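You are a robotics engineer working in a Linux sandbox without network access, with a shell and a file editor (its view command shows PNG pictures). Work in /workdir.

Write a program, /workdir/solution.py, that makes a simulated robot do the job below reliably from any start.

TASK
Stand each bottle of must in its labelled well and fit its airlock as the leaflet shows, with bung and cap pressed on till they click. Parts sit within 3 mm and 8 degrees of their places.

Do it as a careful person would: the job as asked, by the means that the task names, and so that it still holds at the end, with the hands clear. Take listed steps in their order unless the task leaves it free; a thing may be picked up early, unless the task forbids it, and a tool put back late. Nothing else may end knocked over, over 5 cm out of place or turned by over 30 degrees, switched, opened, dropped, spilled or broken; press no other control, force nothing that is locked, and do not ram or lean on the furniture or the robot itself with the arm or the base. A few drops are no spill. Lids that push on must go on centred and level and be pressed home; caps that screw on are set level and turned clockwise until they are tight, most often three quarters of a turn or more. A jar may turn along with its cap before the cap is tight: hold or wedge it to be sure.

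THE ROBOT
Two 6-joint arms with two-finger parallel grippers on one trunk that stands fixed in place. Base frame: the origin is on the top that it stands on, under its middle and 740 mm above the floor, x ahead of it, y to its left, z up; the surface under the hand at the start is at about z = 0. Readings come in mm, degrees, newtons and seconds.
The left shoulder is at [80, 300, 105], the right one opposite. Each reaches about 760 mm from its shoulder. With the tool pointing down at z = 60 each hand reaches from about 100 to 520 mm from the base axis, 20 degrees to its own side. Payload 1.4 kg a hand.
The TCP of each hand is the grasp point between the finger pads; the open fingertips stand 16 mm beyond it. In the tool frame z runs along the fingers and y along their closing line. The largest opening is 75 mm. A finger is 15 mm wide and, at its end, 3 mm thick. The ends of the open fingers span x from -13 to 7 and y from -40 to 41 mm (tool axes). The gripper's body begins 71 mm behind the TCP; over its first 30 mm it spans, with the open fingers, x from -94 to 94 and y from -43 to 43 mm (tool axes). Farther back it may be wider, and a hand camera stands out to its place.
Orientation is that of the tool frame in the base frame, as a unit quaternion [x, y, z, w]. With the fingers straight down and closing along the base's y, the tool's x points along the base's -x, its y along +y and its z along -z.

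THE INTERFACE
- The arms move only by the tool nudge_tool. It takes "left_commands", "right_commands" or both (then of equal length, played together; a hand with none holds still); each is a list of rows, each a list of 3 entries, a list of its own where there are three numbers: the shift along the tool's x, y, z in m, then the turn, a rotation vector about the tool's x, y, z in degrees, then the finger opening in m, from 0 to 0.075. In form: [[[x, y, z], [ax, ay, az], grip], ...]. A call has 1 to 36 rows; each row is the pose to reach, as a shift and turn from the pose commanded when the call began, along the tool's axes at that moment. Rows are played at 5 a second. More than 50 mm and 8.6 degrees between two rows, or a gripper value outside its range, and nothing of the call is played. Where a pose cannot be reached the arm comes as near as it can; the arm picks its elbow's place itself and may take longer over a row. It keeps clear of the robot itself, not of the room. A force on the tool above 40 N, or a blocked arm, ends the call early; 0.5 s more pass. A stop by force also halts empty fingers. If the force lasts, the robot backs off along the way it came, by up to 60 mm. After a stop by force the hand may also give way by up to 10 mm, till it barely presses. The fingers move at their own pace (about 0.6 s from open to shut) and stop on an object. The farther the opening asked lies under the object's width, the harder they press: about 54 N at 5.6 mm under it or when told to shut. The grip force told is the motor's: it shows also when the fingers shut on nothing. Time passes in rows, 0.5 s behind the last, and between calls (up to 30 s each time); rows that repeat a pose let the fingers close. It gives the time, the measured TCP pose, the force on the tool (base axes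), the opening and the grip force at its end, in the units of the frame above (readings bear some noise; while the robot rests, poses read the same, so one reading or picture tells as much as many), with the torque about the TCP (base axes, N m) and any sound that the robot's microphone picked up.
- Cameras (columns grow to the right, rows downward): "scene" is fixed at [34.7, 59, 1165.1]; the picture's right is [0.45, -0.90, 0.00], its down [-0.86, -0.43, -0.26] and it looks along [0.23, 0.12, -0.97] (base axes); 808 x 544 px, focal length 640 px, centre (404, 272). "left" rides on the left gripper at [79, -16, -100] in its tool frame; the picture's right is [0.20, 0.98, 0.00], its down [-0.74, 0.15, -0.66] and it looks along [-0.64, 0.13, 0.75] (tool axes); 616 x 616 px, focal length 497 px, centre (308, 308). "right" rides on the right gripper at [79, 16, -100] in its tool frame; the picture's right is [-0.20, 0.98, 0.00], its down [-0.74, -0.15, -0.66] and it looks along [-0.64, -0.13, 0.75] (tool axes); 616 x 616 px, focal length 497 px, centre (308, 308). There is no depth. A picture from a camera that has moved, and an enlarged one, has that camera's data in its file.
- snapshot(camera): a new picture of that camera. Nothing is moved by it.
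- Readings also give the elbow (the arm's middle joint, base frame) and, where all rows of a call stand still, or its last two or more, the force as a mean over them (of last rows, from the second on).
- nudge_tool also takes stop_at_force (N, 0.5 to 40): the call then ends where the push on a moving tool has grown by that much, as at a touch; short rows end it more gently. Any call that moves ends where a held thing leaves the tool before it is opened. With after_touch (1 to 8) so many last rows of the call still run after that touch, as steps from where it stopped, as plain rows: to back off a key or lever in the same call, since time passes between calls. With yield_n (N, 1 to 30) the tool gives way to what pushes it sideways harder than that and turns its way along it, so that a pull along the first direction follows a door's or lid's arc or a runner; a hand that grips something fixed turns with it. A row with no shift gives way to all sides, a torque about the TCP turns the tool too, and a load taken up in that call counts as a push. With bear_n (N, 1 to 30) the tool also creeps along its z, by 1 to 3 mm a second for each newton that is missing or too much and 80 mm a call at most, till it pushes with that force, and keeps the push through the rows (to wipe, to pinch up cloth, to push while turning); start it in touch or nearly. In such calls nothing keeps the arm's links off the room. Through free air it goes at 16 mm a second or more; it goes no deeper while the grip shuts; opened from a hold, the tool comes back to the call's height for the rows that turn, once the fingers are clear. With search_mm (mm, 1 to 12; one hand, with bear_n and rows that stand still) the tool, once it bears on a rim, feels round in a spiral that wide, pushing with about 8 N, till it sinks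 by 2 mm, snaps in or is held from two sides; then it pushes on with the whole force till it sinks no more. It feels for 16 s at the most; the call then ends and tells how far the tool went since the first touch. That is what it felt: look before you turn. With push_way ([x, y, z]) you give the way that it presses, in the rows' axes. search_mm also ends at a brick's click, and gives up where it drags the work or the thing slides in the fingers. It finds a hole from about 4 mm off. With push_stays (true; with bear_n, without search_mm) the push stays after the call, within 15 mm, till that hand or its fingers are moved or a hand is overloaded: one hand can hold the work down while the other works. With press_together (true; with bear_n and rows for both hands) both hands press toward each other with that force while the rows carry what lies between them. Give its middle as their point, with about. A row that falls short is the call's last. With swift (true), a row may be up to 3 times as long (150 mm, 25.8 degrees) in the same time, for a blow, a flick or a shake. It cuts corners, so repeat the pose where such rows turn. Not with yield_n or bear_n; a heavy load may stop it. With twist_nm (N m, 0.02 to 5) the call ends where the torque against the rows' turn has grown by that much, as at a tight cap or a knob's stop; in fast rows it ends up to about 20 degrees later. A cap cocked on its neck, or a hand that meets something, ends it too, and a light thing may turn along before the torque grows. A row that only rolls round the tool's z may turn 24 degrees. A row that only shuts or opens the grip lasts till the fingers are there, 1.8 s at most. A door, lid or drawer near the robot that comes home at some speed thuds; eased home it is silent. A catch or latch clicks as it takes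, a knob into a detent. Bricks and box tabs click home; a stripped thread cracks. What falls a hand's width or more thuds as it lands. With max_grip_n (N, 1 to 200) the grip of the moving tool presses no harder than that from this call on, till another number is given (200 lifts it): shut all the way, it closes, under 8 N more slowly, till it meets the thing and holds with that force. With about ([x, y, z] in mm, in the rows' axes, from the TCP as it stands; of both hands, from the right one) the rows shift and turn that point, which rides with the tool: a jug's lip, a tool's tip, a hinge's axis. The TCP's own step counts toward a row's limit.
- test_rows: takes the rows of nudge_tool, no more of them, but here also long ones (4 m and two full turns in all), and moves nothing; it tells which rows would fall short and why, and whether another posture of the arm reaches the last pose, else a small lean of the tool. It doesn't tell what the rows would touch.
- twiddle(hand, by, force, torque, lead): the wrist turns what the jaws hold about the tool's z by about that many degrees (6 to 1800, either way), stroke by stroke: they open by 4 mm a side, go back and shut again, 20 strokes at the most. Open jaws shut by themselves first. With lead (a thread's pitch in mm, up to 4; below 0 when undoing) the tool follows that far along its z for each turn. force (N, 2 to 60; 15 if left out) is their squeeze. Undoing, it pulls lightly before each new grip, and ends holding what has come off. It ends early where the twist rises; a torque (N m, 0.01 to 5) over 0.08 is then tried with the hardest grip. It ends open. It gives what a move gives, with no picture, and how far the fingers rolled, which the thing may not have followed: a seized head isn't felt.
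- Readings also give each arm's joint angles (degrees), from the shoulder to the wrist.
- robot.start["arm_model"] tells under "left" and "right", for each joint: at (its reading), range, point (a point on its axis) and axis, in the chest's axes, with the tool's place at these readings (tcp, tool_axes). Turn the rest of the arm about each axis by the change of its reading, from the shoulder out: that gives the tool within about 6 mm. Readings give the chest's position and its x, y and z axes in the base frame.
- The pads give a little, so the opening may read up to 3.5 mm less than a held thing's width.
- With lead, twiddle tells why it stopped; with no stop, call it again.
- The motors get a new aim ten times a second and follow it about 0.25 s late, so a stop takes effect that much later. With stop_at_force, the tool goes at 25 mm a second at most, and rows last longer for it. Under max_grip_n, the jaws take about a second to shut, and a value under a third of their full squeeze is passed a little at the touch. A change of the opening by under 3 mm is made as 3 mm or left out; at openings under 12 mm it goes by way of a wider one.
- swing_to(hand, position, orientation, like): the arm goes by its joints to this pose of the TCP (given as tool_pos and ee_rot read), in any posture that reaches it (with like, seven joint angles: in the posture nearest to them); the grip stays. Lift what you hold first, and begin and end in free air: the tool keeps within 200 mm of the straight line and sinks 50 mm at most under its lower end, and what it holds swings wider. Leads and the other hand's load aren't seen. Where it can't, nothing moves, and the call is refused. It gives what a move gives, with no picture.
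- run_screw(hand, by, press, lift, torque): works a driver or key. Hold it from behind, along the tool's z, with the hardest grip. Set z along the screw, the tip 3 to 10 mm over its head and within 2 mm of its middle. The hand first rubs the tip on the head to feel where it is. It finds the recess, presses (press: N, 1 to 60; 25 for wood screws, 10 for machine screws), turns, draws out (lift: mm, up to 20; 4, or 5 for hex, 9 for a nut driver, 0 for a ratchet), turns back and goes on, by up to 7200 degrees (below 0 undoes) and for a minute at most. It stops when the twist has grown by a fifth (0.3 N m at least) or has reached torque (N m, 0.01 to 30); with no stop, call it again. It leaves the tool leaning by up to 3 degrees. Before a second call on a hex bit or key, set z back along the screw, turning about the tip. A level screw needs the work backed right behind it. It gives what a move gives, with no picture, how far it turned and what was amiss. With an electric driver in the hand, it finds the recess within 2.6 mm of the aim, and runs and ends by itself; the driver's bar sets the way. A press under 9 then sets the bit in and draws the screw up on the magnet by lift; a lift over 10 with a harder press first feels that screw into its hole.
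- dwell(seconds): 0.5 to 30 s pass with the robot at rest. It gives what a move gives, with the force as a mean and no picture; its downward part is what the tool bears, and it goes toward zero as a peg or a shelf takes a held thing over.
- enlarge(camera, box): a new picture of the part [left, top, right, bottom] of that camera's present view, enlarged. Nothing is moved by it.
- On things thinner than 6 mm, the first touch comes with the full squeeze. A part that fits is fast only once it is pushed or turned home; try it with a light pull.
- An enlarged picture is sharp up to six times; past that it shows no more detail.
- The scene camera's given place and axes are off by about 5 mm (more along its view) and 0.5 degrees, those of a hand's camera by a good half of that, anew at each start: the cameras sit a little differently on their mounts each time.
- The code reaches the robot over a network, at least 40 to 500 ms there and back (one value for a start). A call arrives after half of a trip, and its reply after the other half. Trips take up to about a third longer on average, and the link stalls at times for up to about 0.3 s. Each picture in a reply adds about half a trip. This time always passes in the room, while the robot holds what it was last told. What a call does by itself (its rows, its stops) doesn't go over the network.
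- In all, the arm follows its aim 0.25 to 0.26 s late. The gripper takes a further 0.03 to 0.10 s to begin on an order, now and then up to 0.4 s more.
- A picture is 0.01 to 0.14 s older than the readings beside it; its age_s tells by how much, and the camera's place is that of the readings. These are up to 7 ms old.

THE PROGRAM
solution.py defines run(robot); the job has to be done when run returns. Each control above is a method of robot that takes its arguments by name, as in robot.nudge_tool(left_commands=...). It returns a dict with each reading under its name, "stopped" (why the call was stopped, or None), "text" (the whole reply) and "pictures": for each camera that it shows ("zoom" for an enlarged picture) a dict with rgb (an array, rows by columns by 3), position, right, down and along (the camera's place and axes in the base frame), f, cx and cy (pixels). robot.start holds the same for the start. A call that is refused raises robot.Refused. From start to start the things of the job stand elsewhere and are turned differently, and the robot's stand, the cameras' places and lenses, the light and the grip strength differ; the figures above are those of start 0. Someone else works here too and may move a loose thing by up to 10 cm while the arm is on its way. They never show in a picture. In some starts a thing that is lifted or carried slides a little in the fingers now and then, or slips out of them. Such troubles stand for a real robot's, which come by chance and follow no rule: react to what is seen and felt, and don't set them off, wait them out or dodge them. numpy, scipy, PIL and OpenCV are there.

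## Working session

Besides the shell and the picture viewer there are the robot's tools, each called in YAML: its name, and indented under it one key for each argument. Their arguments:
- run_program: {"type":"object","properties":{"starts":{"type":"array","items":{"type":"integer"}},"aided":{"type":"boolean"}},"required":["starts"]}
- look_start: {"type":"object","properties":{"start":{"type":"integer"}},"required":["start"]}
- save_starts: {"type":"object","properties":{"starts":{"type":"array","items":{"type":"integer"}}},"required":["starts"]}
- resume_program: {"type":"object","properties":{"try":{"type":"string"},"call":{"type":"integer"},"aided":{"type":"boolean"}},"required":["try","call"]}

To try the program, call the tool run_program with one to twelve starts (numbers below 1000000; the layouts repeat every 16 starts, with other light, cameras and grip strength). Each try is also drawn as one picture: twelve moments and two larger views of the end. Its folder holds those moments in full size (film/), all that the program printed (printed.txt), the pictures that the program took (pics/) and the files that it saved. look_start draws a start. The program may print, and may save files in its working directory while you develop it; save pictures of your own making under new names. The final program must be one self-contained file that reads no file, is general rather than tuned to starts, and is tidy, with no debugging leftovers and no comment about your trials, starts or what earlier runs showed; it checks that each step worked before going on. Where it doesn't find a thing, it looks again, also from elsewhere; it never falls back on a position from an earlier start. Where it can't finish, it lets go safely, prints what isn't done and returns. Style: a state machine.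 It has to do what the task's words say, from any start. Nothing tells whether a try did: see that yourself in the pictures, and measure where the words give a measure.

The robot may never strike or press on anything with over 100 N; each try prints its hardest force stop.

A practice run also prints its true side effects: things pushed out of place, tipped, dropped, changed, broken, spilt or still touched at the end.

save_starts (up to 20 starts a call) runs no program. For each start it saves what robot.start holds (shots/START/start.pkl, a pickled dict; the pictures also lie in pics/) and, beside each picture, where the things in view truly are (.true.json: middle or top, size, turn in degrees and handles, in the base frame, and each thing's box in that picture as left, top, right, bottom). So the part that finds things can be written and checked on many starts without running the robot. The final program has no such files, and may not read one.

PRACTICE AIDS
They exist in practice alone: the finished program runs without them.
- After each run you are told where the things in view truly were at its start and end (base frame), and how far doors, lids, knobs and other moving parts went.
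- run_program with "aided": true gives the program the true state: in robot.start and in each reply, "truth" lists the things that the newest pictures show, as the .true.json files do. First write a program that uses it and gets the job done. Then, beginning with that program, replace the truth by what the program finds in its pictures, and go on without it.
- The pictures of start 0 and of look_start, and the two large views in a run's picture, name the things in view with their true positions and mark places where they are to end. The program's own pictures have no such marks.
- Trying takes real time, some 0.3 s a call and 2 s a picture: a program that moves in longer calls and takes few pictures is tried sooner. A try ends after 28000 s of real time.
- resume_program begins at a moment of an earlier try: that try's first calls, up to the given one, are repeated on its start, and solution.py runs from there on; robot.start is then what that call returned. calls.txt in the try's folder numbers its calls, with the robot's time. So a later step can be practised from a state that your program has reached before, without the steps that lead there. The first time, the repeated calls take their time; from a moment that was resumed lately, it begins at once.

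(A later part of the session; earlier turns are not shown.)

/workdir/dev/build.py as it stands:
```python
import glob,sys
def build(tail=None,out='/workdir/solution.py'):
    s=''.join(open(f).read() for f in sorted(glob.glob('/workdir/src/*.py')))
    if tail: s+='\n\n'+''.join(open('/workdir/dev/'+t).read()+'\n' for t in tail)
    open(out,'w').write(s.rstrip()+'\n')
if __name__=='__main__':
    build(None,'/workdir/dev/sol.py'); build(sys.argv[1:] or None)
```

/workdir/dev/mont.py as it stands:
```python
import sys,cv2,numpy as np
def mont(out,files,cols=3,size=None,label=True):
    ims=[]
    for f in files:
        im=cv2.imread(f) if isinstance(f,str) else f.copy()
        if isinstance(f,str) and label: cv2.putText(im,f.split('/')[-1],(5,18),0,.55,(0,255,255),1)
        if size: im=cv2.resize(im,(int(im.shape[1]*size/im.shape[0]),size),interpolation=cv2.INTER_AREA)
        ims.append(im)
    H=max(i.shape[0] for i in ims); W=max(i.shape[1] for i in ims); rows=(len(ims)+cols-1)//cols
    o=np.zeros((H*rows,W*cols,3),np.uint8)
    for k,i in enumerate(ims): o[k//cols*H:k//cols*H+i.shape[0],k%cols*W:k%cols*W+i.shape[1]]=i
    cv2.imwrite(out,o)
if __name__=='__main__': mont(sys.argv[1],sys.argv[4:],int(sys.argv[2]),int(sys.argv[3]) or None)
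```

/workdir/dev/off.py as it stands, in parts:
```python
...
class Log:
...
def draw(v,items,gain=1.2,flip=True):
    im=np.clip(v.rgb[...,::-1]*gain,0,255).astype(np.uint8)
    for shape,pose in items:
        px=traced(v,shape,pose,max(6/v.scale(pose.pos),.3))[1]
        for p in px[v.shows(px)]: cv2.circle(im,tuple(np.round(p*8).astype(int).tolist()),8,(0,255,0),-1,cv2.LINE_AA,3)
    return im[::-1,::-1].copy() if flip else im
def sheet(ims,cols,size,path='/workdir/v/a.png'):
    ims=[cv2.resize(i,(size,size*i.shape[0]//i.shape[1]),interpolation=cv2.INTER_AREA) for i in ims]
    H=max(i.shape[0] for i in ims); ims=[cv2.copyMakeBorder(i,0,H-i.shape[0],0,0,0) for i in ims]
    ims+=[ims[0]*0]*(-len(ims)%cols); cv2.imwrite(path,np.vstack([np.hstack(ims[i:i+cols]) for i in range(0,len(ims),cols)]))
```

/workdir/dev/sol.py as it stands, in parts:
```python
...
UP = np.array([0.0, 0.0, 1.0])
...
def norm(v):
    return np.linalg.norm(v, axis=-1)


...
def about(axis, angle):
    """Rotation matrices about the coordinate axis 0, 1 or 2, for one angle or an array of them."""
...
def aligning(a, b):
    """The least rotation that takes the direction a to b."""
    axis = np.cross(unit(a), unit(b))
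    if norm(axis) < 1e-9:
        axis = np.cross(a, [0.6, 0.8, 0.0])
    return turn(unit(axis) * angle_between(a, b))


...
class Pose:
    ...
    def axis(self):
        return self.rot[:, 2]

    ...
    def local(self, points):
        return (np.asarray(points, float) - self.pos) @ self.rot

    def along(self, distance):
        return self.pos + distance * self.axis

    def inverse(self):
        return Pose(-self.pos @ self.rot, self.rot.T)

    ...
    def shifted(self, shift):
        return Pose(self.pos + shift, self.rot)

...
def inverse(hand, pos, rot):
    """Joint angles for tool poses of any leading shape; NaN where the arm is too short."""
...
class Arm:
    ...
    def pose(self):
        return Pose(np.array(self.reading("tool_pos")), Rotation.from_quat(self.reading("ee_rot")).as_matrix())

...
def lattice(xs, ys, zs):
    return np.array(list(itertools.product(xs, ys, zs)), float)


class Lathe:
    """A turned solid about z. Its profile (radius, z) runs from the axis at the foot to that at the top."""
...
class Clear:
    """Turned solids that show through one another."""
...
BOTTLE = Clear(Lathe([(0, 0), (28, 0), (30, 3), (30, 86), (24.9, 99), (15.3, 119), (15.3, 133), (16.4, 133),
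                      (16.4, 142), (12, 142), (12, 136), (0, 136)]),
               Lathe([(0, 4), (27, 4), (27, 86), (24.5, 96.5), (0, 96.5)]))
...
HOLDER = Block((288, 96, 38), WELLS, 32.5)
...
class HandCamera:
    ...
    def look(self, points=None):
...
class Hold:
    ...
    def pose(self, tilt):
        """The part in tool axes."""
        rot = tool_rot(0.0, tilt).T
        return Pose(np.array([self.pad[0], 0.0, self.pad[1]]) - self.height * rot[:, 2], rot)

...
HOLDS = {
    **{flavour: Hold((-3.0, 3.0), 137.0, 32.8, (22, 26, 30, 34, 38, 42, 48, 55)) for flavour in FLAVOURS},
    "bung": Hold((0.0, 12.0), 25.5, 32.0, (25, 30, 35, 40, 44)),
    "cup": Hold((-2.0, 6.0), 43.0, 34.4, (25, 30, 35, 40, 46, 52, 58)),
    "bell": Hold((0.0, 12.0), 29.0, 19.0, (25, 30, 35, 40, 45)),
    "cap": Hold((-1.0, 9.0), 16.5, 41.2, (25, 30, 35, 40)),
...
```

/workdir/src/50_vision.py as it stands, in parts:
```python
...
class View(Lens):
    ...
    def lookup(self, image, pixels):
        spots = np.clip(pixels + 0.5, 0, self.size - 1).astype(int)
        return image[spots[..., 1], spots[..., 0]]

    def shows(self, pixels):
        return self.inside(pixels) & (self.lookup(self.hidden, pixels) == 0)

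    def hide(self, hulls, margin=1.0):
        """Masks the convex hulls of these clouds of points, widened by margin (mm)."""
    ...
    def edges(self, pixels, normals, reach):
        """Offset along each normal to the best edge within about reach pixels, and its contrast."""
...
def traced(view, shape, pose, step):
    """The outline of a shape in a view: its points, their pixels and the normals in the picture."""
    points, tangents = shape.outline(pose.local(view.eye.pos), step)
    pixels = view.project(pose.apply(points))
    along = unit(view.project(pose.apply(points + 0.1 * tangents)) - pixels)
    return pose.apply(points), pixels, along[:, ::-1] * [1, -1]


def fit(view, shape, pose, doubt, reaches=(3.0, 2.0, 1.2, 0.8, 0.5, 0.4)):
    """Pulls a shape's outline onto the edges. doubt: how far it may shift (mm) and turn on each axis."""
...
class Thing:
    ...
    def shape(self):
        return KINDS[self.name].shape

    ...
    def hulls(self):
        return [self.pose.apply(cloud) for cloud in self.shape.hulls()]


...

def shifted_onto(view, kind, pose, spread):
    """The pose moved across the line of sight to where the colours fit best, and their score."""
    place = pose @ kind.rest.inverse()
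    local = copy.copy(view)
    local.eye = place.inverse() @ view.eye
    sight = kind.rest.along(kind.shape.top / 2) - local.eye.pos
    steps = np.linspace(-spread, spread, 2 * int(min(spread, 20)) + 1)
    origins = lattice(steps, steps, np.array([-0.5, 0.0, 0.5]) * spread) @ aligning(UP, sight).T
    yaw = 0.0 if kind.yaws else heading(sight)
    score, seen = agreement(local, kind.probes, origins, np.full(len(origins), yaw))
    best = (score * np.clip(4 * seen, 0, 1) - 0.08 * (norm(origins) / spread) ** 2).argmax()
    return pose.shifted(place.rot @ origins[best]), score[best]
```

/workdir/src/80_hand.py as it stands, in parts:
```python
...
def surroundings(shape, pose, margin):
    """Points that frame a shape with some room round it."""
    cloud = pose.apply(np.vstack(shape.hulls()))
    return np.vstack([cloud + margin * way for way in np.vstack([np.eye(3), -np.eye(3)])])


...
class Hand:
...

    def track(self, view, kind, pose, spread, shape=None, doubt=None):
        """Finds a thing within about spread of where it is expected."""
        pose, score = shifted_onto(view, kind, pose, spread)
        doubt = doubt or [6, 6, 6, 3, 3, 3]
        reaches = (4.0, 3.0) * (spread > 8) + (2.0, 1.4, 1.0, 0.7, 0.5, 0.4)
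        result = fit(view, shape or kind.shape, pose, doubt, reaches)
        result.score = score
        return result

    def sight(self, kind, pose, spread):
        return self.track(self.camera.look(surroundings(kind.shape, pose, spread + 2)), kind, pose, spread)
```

```bash
cd /workdir && d=$(ls -d runs/* | tail -1); tail -n +14 $d/dev.txt; python3 dev/mont.py v/a.png 3 500 $(ls $d/fit/*.jpg | tail -3)
```

```text
[22] shut 32.5 58.0
[23] shut pos [353.31 383.01   1.23] lean [ 1.36 -1.02] sup 0.53 sight 0.65 score 0.86
[23]   held [-3.41  0.37  1.41] [-27.85   0.72 -50.07] nominal [-3.  0.  3.] [-28.65   0.   -49.62]
[24] lift [-1.2 -0.6 48.8] [-2.  -0.5 -5. ]
[25] lifted pos [352.2  382.52  50.35] lean [ 1.21 -1.11] sup 0.49 sight 0.65 score 0.81
[25]   held [-3.31  0.35  1.  ] [-27.84   0.79 -50.07] 32.5 [([353.0, 378.0, 120.0], 0)]
[25] SAVED held
[25] [291.51 -20.75 148.1 ] [54.4   9.07 91.84 49.1  90.95  1.64]
[27] bottle pos [283.53 109.78  67.42] lean [0.85 0.51] sup 0.42 sight 0.67 score 0.58
[27]   in tool [ 62.18  -0.99 118.68]
[27] holder pos [283.99 -23.3   13.56] lean [-2.13  1.1 ] sup 0.46 sight 0.31 score 0.00
[27]   bottle in holder [-131.18    7.6   127.27] [-131.18    7.6   127.27] truth [-135.72   -5.55  134.  ]
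[29] bottle pos [241.83  38.22  62.16] lean [1.12 0.91] sup 0.41 sight 0.66 score 0.46
[29]   in tool [ 63.92  -2.07 119.58]
[29] holder pos [285.58 -22.39  12.28] lean [-1.26  0.5 ] sup 0.34 sight 0.37 score 0.00
[29]   bottle in holder [-60.37 -40.16 122.3 ] [-60.96 -35.2  122.18] truth [-67.61 -49.4  129.  ]
[31] bottle pos [270.06   4.74  63.88] lean [-1.47  2.52] sup 0.49 sight 0.64 score 0.44
[31]   in tool [ 61.19  -1.03 120.64]
[31] holder pos [285.89 -24.26  12.32] lean [-0.48  0.54] sup 0.22 sight 0.27 score 0.00
[31]   bottle in holder [-30.32 -17.77 122.91] [-29.03 -10.71 122.3 ] truth [-34.87 -25.63 130.  ]
[32] over [-0.61 -0.49 37.68] truth [ -5.39 -19.67 129.  ] [([274.0, -20.0, 129.0], 3)]
[33] over [ 0.98 -0.73 37.89] truth [ -5.32 -18.67 129.  ] [([275.0, -20.0, 129.0], 3)]
[33] SAVED over
[34] down [-1.06 -1.07 19.  ] truth [ -6.38 -19.6  110.  ] [([274.0, -19.0, 110.0], 2)] [-0.1  0.  -2.4]
[35] down [14.9   9.81 17.7 ] truth [ -2.11 -15.89 110.  ] [([278.0, -23.0, 110.0], 2)] [0.8 1.1 4.9]
[35] SAVED down
[36] 0 F [-0.35  0.93  4.35] [0.01, 0.11, -0.05] dq [ 0.11 -0.01  0.05  0.02  0.19  0.16] off [-0.1   1.05  0.31  0.07 -0.13  0.19] dp [-0.4 -0.  -0.2] [([278.0, -23.0, 110.0], 2)]
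[37] 5 F [-1.31  2.57  4.8 ] [-0.15, 0.06, -0.04] dq [-0.18  0.12 -0.05  0.28 -0.12  0.03] off [ 0.19  2.26  1.68  2.83 -0.05  0.35] dp [ 0.3  1.1 -1. ] [([278.0, -23.0, 110.0], 2)]
[38] 10 F [-0.67  2.69  9.97] [-0.23, 0.12, -0.03] dq [-0.11  0.07  0.12  0.35 -0.03  0.13] off [ 0.13  3.66  2.79  5.78 -0.37  0.3 ] dp [-0.4  1.7 -1.8] [([278.0, -23.0, 109.0], 2)]
[39] 15 F [-0.2   1.88 16.29] [-0.26, 0.17, 0.01] dq [-0.12  0.23  0.06  0.82 -0.12  0.5 ] off [ 0.13  4.84  4.12  8.33 -0.52 -0.03] dp [-1.6  2.6 -3.3] [([278.0, -23.0, 109.0], 2)]
[40] 20 F [-0.13  1.57 19.87] [-0.4, 0.09, 0.01] dq [-0.14  0.75  0.55  0.88 -0.15  0.68] off [ 0.15  5.67  4.91 11.28 -0.72 -0.18] dp [-2.4  3.7 -9.7] [([278.0, -23.0, 109.0], 3)]
[41] 25 F [ 1.05  1.55 25.33] [-0.46, 0.15, -0.04] dq [-0.06  0.78  0.63  1.02 -0.16  0.99] off [ 0.07  6.99  6.1  14.16 -0.94 -0.44] dp [ -3.5   3.9 -10.6] [([278.0, -23.0, 109.0], 3)]
[42] 30 F [ 0.93  1.81 29.15] [-0.6, 0.16, -0.02] dq [-0.09  0.91  0.57  1.21 -0.15  1.12] off [ 0.1   8.2   7.43 16.99 -1.18 -0.54] dp [ -3.6   4.3 -11.4] [([278.0, -23.0, 109.0], 3)]
[43] 15 F [ 0.28  2.47 16.56] [-0.29, 0.16, -0.01] dq [-0.15  0.06  0.32  0.65 -0.14  1.16] off [ 0.16  5.02  3.86  8.49 -0.5  -0.69] dp [-2.1  2.8 -3.5] [([278.0, -23.0, 109.0], 3)]
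[44] 0 F [-0.29  0.78  2.2 ] [-0.04, 0.12, 0.02] dq [-0.24  0.07 -0.13  0.3  -0.05  0.97] off [ 0.25  0.97  0.49 -0.21  0.12 -0.62] dp [ 0.3  0.9 -0.2] [([278.0, -23.0, 109.0], 3)]
[47] [([437.0, 12.0, 29.0], 90)]
[47] SAVED placed
```

View /workdir/v/a.png

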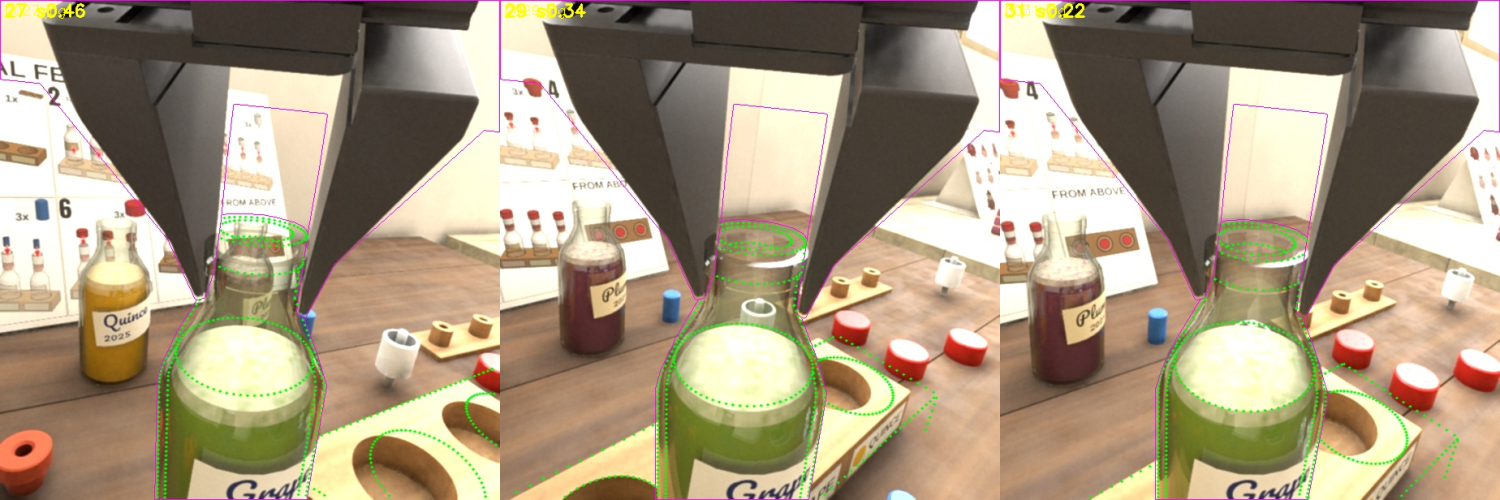

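```bash
cd /workdir && python3 - <<'E'
s=open('src/50_vision.py').read()
i=s.index('def shifted_onto')
s=s[:i]+'''def locate(view, shape, pose, spread, doubt, tries=5):
    """Fits a shape that lies within about spread (mm) of pose, from the shifts that meet most edges."""
    middle = pose.along(shape.top / 2)
    scale = view.scale(middle)
    _, pixels, normals = traced(view, shape, pose, max(5 / scale, shape.radius / 20))
    step = max(spread * scale / 12, 1.0)
    shifts = lattice(np.arange(-12, 13), np.arange(-12, 13), [0])[:, :2] * min(step, spread * scale / 12)
    small = cv2.resize(cv2.GaussianBlur(view.rgb, (0, 0), 0.5 * step), None, fx=1, fy=1)
    spots = pixels + shifts[:, None]
    inner, outer = (view.lookup(small, spots + way * max(step, 1.5) * normals) for way in (-1, 1))
    shown = view.shows(spots)
    contrast = np.minimum(norm(inner - outer) / ((inner + outer).mean(-1) / 2 + 40), 0.3) ** 0.5
    score = (contrast * shown).sum(1) / (shown.sum(1) + 0.1 * len(pixels) + 1)
    score *= 1 - 0.15 * (norm(shifts) / (spread * scale)) ** 2
    reaches = [reach for reach in (6.0, 4.0, 3.0, 2.0) if reach < spread / 3] + [1.4, 1.0, 0.7, 0.5, 0.4]
    results = [fit(view, shape, pose, doubt, reaches)]
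    for _ in range(tries):
        shift = shifts[score.argmax()]
        score[norm(shifts - shift) < 4 * step] = 0.0
        results.append(fit(view, shape, pose.shifted(view.eye.rot[:, :2] @ shift / scale), doubt, reaches))
    return max(results, key=lambda result: result.support * min(result.sight / 0.2, 1.0)
               - 0.05 * (norm(result.pose.along(shape.top / 2) - middle) / spread) ** 2)


'''
s=s.replace("cv2.resize(cv2.GaussianBlur(view.rgb, (0, 0), 0.5 * step), None, fx=1, fy=1)","cv2.GaussianBlur(view.rgb, (0, 0), 0.5 * step)").replace("small","soft")
open('src/50_vision.py','w').write(s)
s=open('src/80_hand.py').read()
i=s.index('    def track')
s=s[:i]+'''    def sight(self, shape, pose, spread):
        view = self.camera.look(surroundings(shape, pose, spread + 2))
        return locate(view, shape, pose, spread, [6, 6, 6, 3, 3, 3])
'''
open('src/80_hand.py','w').write(s)
E
python3 dev/build.py; cat > /tmp/w.py <<'E'
import sys; sys.path.insert(0,'/workdir/dev')
from off import *
import time
G=Log('015'); ms=[-.18,-.56,1.85]; ims=[]
rng=np.random.default_rng(0)
held=HOLDS['grape'].pose(30)
for n in (27,29,31):
    v=G.view(n,ms); t=time.time()
    b=locate(v,BOTTLE,v.tool@held,3,[3,3,3,2,2,2]); print(n,'bottle',b.support,(v.tool.inverse()@b.pose).pos,time.time()-t)
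    v.hide(Thing('grape',b.pose).hulls(),1)
    for k in range(6):
        P=Pose(np.array([294,-24,0.])+rng.normal(0,8,3),about(2,-86+rng.normal(0,1.5))); t=time.time()
        f=locate(v,HOLDER,P,28,[10,10,10,3,3,3]); print('   %.2f %.2f'%(f.support,f.sight),f.pose.pos,np.degrees(f.pose.axis[:2]),f.pose.local(b.pose.along(71)),'%.2f'%(time.time()-t))
    v.hidden[:]=0; ims.append(draw(v,[(BOTTLE,b.pose),(HOLDER,f.pose)]))
sheet(ims,3,600)
E
python3 /tmp/w.py
```

```text
27 bottle 0.6660808435852372 [ 61.2   -0.03 124.  ] 0.2881150245666504
   1.00 0.35 [296.92 -23.25  -3.21] [-0.29 -0.92] [-135.85   -4.77  134.84] 0.06
   0.95 0.35 [295.26 -21.13  -1.08] [-0.19 -1.29] [-134.52   -2.74  131.84] 0.06
   0.98 0.35 [297.32 -23.8   -3.74] [-0.31 -0.83] [-136.2    -5.24  135.58] 0.06
   0.97 0.35 [295.37 -21.24  -1.2 ] [-0.19 -1.26] [-134.56   -2.94  132.03] 0.06
   1.00 0.35 [296.39 -22.56  -2.54] [-0.27 -1.04] [-135.42   -4.06  133.89] 0.06
   1.00 0.35 [296.6  -22.84  -2.81] [-0.28 -0.99] [-135.58   -4.35  134.27] 0.06
29 bottle 0.556350626118068 [ 63.04  -1.92 121.83] 0.2394697666168213
   0.98 0.34 [298.62 -25.81   0.8 ] [-0.71 -0.58] [-67.99 -49.62 130.25] 0.06
   0.98 0.34 [298.32 -25.56   1.17] [-0.64 -0.68] [-68.   -49.4  129.71] 0.06
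   0.98 0.34 [298.15 -25.37   1.39] [-0.6  -0.72] [-67.96 -49.27 129.39] 0.07
   0.65 0.30 [289.34 -21.11   4.86] [-0.02 -0.54] [-65.53 -37.74 125.64] 0.07
   0.73 0.32 [289.71 -13.71  11.75] [-0.05 -1.62] [-59.04 -40.66 117.82] 0.07
   0.61 0.30 [289.89 -22.57   3.31] [ 0.01 -0.23] [-66.36 -38.28 127.5 ] 0.07
31 bottle 0.5813953488372093 [ 63.43  -2.09 121.89] 0.25933313369750977
   0.95 0.24 [298.8  -26.81   0.51] [-1.04 -0.78] [-36.74 -24.99 131.76] 0.06
   0.90 0.24 [298.57 -26.68   0.88] [-1.3  -0.96] [-37.07 -24.   131.39] 0.06
   0.93 0.24 [298.99 -27.18   0.34] [-1.3  -0.87] [-37.34 -24.49 131.99] 0.06
   0.90 0.24 [298.33 -26.33   1.19] [-1.17 -0.95] [-36.72 -24.08 131.03] 0.07
   0.95 0.24 [297.76 -25.8    2.06] [-1.47 -1.22] [-36.86 -22.61 130.12] 0.06
   0.93 0.24 [301.01 -32.62  -5.17] [-1.75 -0.25] [-41.46 -25.05 138.11] 0.06
```

View /workdir/v/a.png

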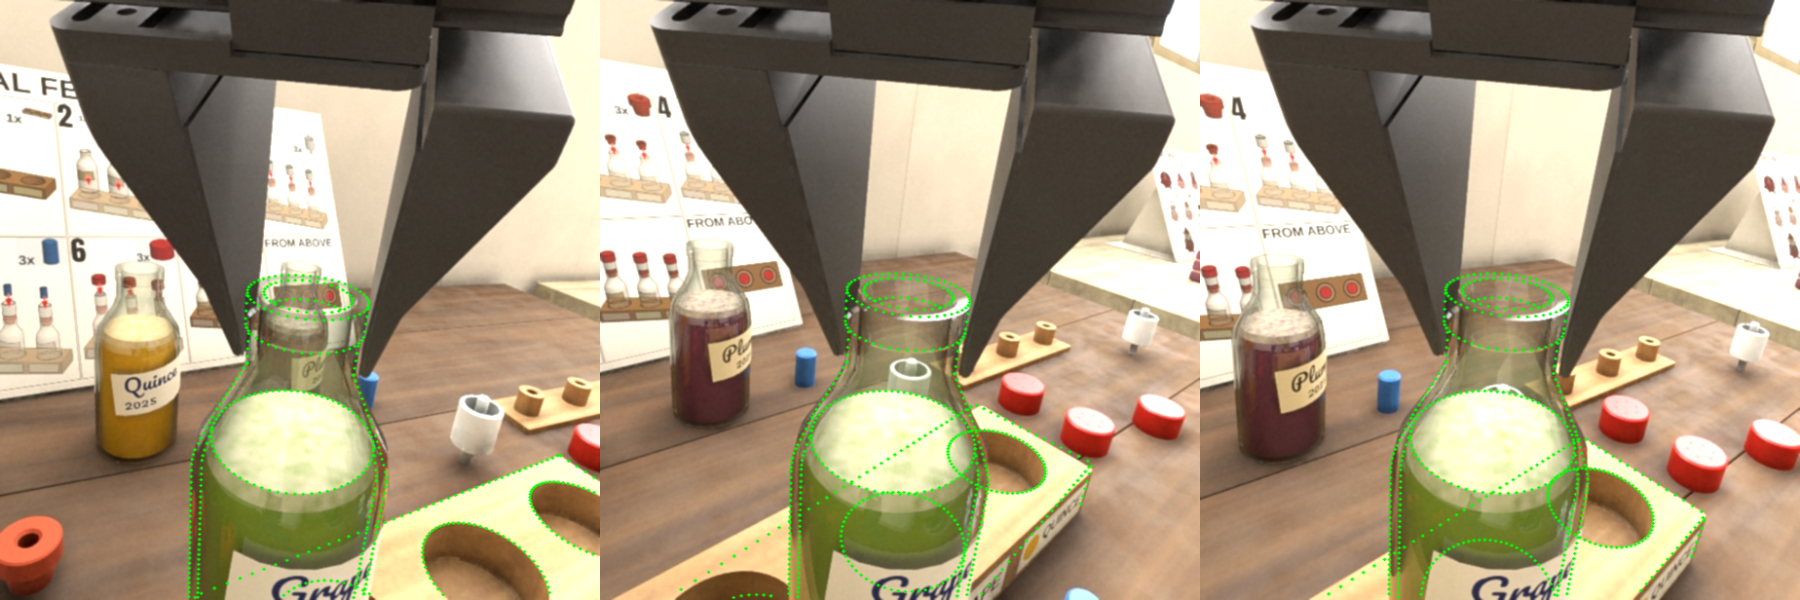

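```bash
cd /workdir && cat > /tmp/w.py <<'E'
import sys; sys.path.insert(0,'/workdir/dev')
from off import *
G=Log('015'); ms=[-.18,-.56,1.85]; ims=[]
for n,P in ((12,[354,385,0]),(25,[352,382.5,50])):
    v=G.view(n,ms)
    b=locate(v,BOTTLE,Pose(np.array(P,float)),5,[3,3,3,2,2,2]); print(b)
    im=draw(v,[],1.3); im=cv2.resize(im,None,fx=1.5,fy=1.5,interpolation=cv2.INTER_CUBIC)
    px=traced(v,BOTTLE,b.pose,2.5)[1]
    for p in (v.size-1-px[v.shows(px)]+.5)*1.5-.5: cv2.circle(im,tuple(np.round(p*8).astype(int).tolist()),8,(255,0,255),-1,cv2.LINE_AA,3)
    ims.append(im)
sheet(ims,2,ims[0].shape[1])
E
python3 /tmp/w.py
```

```text
Fit(pose=Pose(pos=array([353.9 , 383.11,   1.6 ]), rot=array([[ 1.  ,  0.  ,  0.01],
       [ 0.  ,  1.  , -0.  ],
       [-0.01,  0.  ,  1.  ]])), support=np.float64(0.36787564766839376), sight=np.float64(0.6542372881355932))
Fit(pose=Pose(pos=array([352.54, 382.36,  50.36]), rot=array([[ 1.  ,  0.  ,  0.01],
       [ 0.  ,  1.  , -0.01],
       [-0.01,  0.01,  1.  ]])), support=np.float64(0.4956063268892794), sight=np.float64(0.6547756041426928))
```

View /workdir/v/a.png

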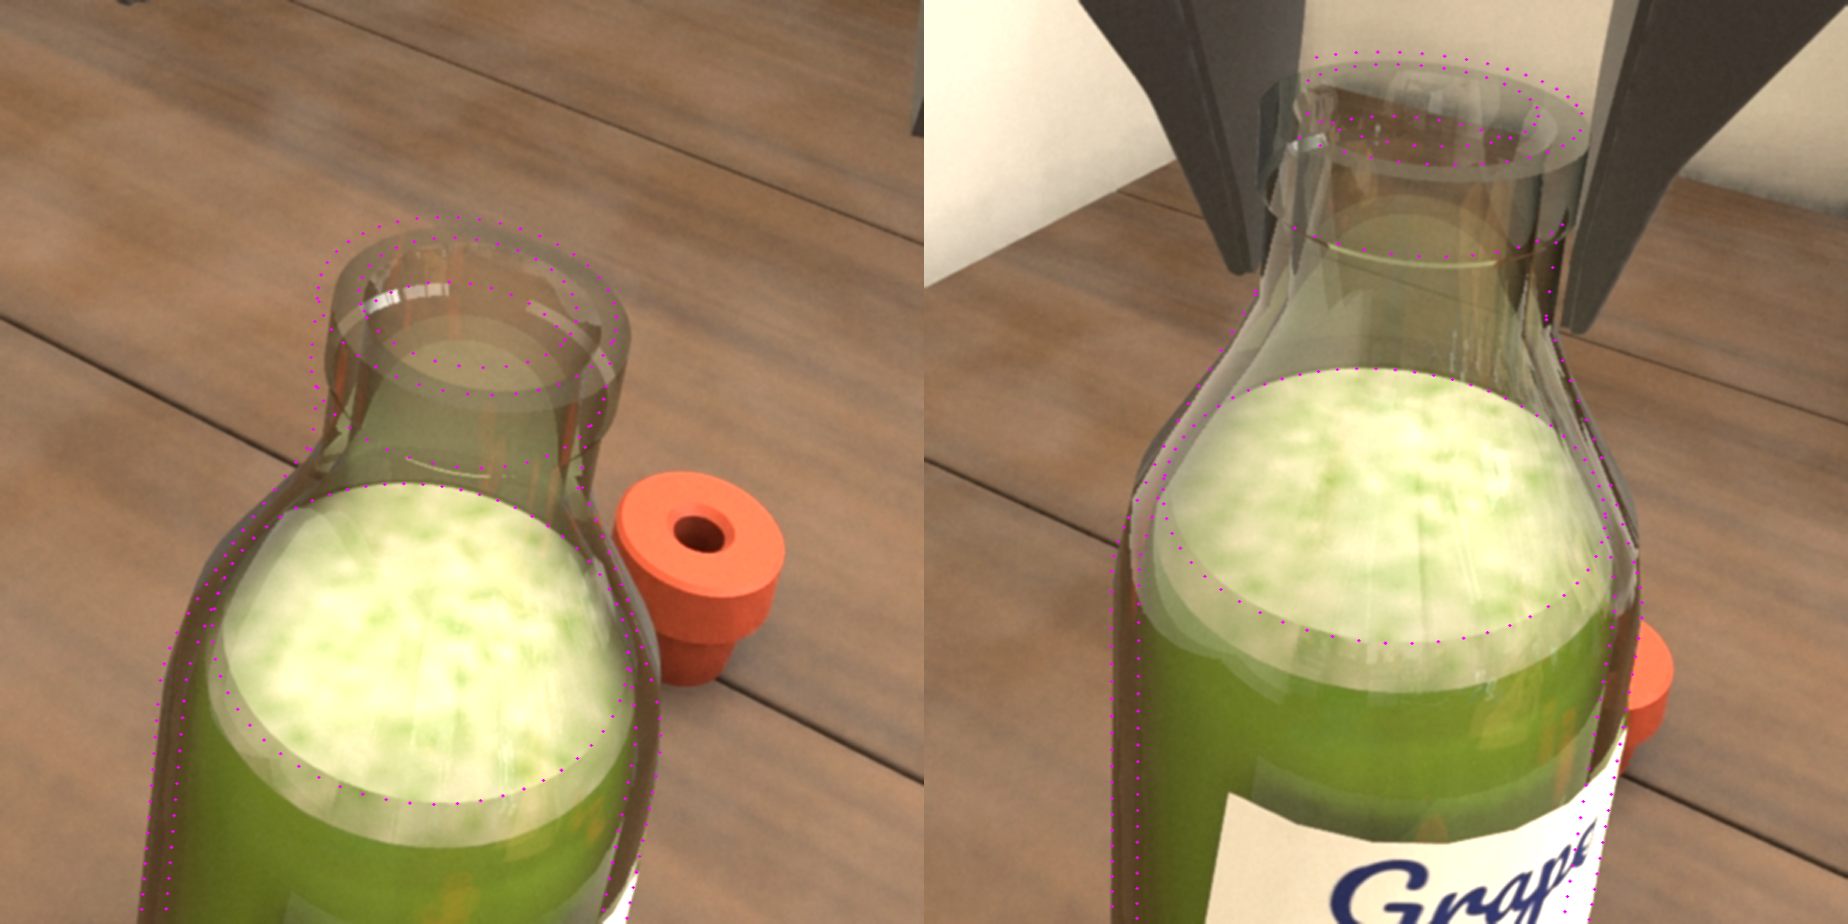

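```bash
cd /workdir && cat > dev/cal.py <<'E'
from off import *
from scipy.optimize import least_squares
def cost(v,shape,pose,reach=.35):
    sc=v.scale(pose.along(shape.top/2)); _,px,nr=traced(v,shape,pose,.6); sh=v.shows(px); px,nr=px[sh],nr[sh]
    o,c=v.edges(px,nr,max(reach*sc,2.)); return (np.minimum(c/.04,1)*np.exp(-.5*(o/sc/.2)**2)).mean()
def tune(make,par,views,poses,keys,rounds=3,span=1.5,doubt=[6,6,6,3,3,3]):
    for it in range(rounds):
        S=make(**par); poses[:]=[fit(v,S,P,doubt,(1.5,1,.7,.5,.4,.3)).pose for v,P in zip(views,poses)]
        print('round',it,[round(cost(v,S,P),2) for v,P in zip(views,poses)],flush=True)
        for k in keys:
            c=par[k]+np.linspace(-span,span,13)
            sc=[]
            for x in c:
                S=make(**{**par,k:x}); sc.append(np.mean([cost(v,S,P) for v,P in zip(views,poses)]))
            par[k]=round(float(c[np.argmax(sc)]),2)
        print(par,flush=True); span*=.6
    return par
def big(v,items,k=1.5,gain=1.3,step=2.5):
    im=cv2.resize(draw(v,[],gain),None,fx=k,fy=k,interpolation=cv2.INTER_CUBIC)
    for S,P in items:
        px=traced(v,S,P,step)[1]
        for p in (v.size-1-px[v.shows(px)]+.5)*k-.5: cv2.circle(im,tuple(np.round(p*8).astype(int).tolist()),9,(255,0,255),-1,cv2.LINE_AA,3)
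    return im
E
cat > /tmp/w.py <<'E'
import sys; sys.path.insert(0,'/workdir/dev')
from cal import *
ms=[-.18,-.56,1.85]; views=[];poses=[]
for run in ('013','015'):
  G=Log(run)
  for l in open(glob.glob('runs/%s*'%run)[0]+'/dev.txt'):
    if ' pos [' in l and int(l[1:3])<26 and int(l[1:3]) not in (18,20):
        p=np.array(l.split('[')[2].split(']')[0].split(),float); le=np.radians(np.array(l.split('[')[3].split(']')[0].split(),float))
        views.append(G.view(int(l[1:3]),ms)); poses.append(Pose(p,aligning(UP,[*le,1])))
def make(lip,lipz,neck,z0,r1,r2,r3,z4,mouth,ft,fr,fb,fbr,liq):
    return Clear(Lathe([(0,0),(28,0),(30,3),(30,z0),(r1,95),(r2,103),(r3,113),(neck,z4),(neck,lipz),(lip,lipz),(lip,142),(mouth,142),(mouth,100),(0,100)]),
       Lathe([(0,4),(liq,4),(liq,fb-4),(fbr,fb),(fbr-.2,fb),(fr,ft),(0,ft)]))
par=dict(lip=16.4,lipz=133,neck=15.3,z0=87,r1=28,r2=23.7,r3=17.7,z4=120,mouth=13.2,ft=96.5,fr=24.5,fb=89,fbr=26.8,liq=27)
tune(make,par,views,poses,list(par),4,2.0)
S=make(**par); sheet([big(views[i],[(S,poses[i])]) for i in (5,9)],2,924)
E
time python3 /tmp/w.py
```

```text
round 0 [np.float64(0.45), np.float64(0.49), np.float64(0.47), np.float64(0.46), np.float64(0.49), np.float64(0.37), np.float64(0.54), np.float64(0.5), np.float64(0.49), np.float64(0.48)]
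{'lip': 16.4, 'lipz': 133.0, 'neck': 15.63, 'z0': 85.67, 'r1': 27.67, 'r2': 22.37, 'r3': 17.7, 'z4': 118.0, 'mouth': 13.2, 'ft': 96.5, 'fr': 24.5, 'fb': 90.67, 'fbr': 25.13, 'liq': 27.0}
round 1 [np.float64(0.55), np.float64(0.55), np.float64(0.53), np.float64(0.56), np.float64(0.55), np.float64(0.37), np.float64(0.6), np.float64(0.57), np.float64(0.57), np.float64(0.57)]
{'lip': 16.6, 'lipz': 133.2, 'neck': 15.63, 'z0': 86.07, 'r1': 27.67, 'r2': 22.37, 'r3': 17.7, 'z4': 118.0, 'mouth': 13.2, 'ft': 96.5, 'fr': 24.5, 'fb': 90.67, 'fbr': 25.13, 'liq': 27.0}
round 2 [np.float64(0.57), np.float64(0.59), np.float64(0.51), np.float64(0.55), np.float64(0.55), np.float64(0.37), np.float64(0.61), np.float64(0.56), np.float64(0.56), np.float64(0.57)]
{'lip': 16.72, 'lipz': 133.32, 'neck': 15.75, 'z0': 86.43, 'r1': 27.43, 'r2': 22.25, 'r3': 17.82, 'z4': 117.52, 'mouth': 13.32, 'ft': 96.5, 'fr': 24.5, 'fb': 90.79, 'fbr': 25.25, 'liq': 27.24}
round 3 [np.float64(0.61), np.float64(0.65), np.float64(0.58), np.float64(0.58), np.float64(0.55), np.float64(0.37), np.float64(0.62), np.float64(0.63), np.float64(0.56), np.float64(0.59)]
{'lip': 16.72, 'lipz': 133.75, 'neck': 15.75, 'z0': 86.14, 'r1': 27.43, 'r2': 22.11, 'r3': 17.96, 'z4': 117.52, 'mouth': 13.39, 'ft': 96.5, 'fr': 24.5, 'fb': 90.86, 'fbr': 25.32, 'liq': 27.31}
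real	1m40.990s
user	1m40.086s
sys	0m0.151s
```

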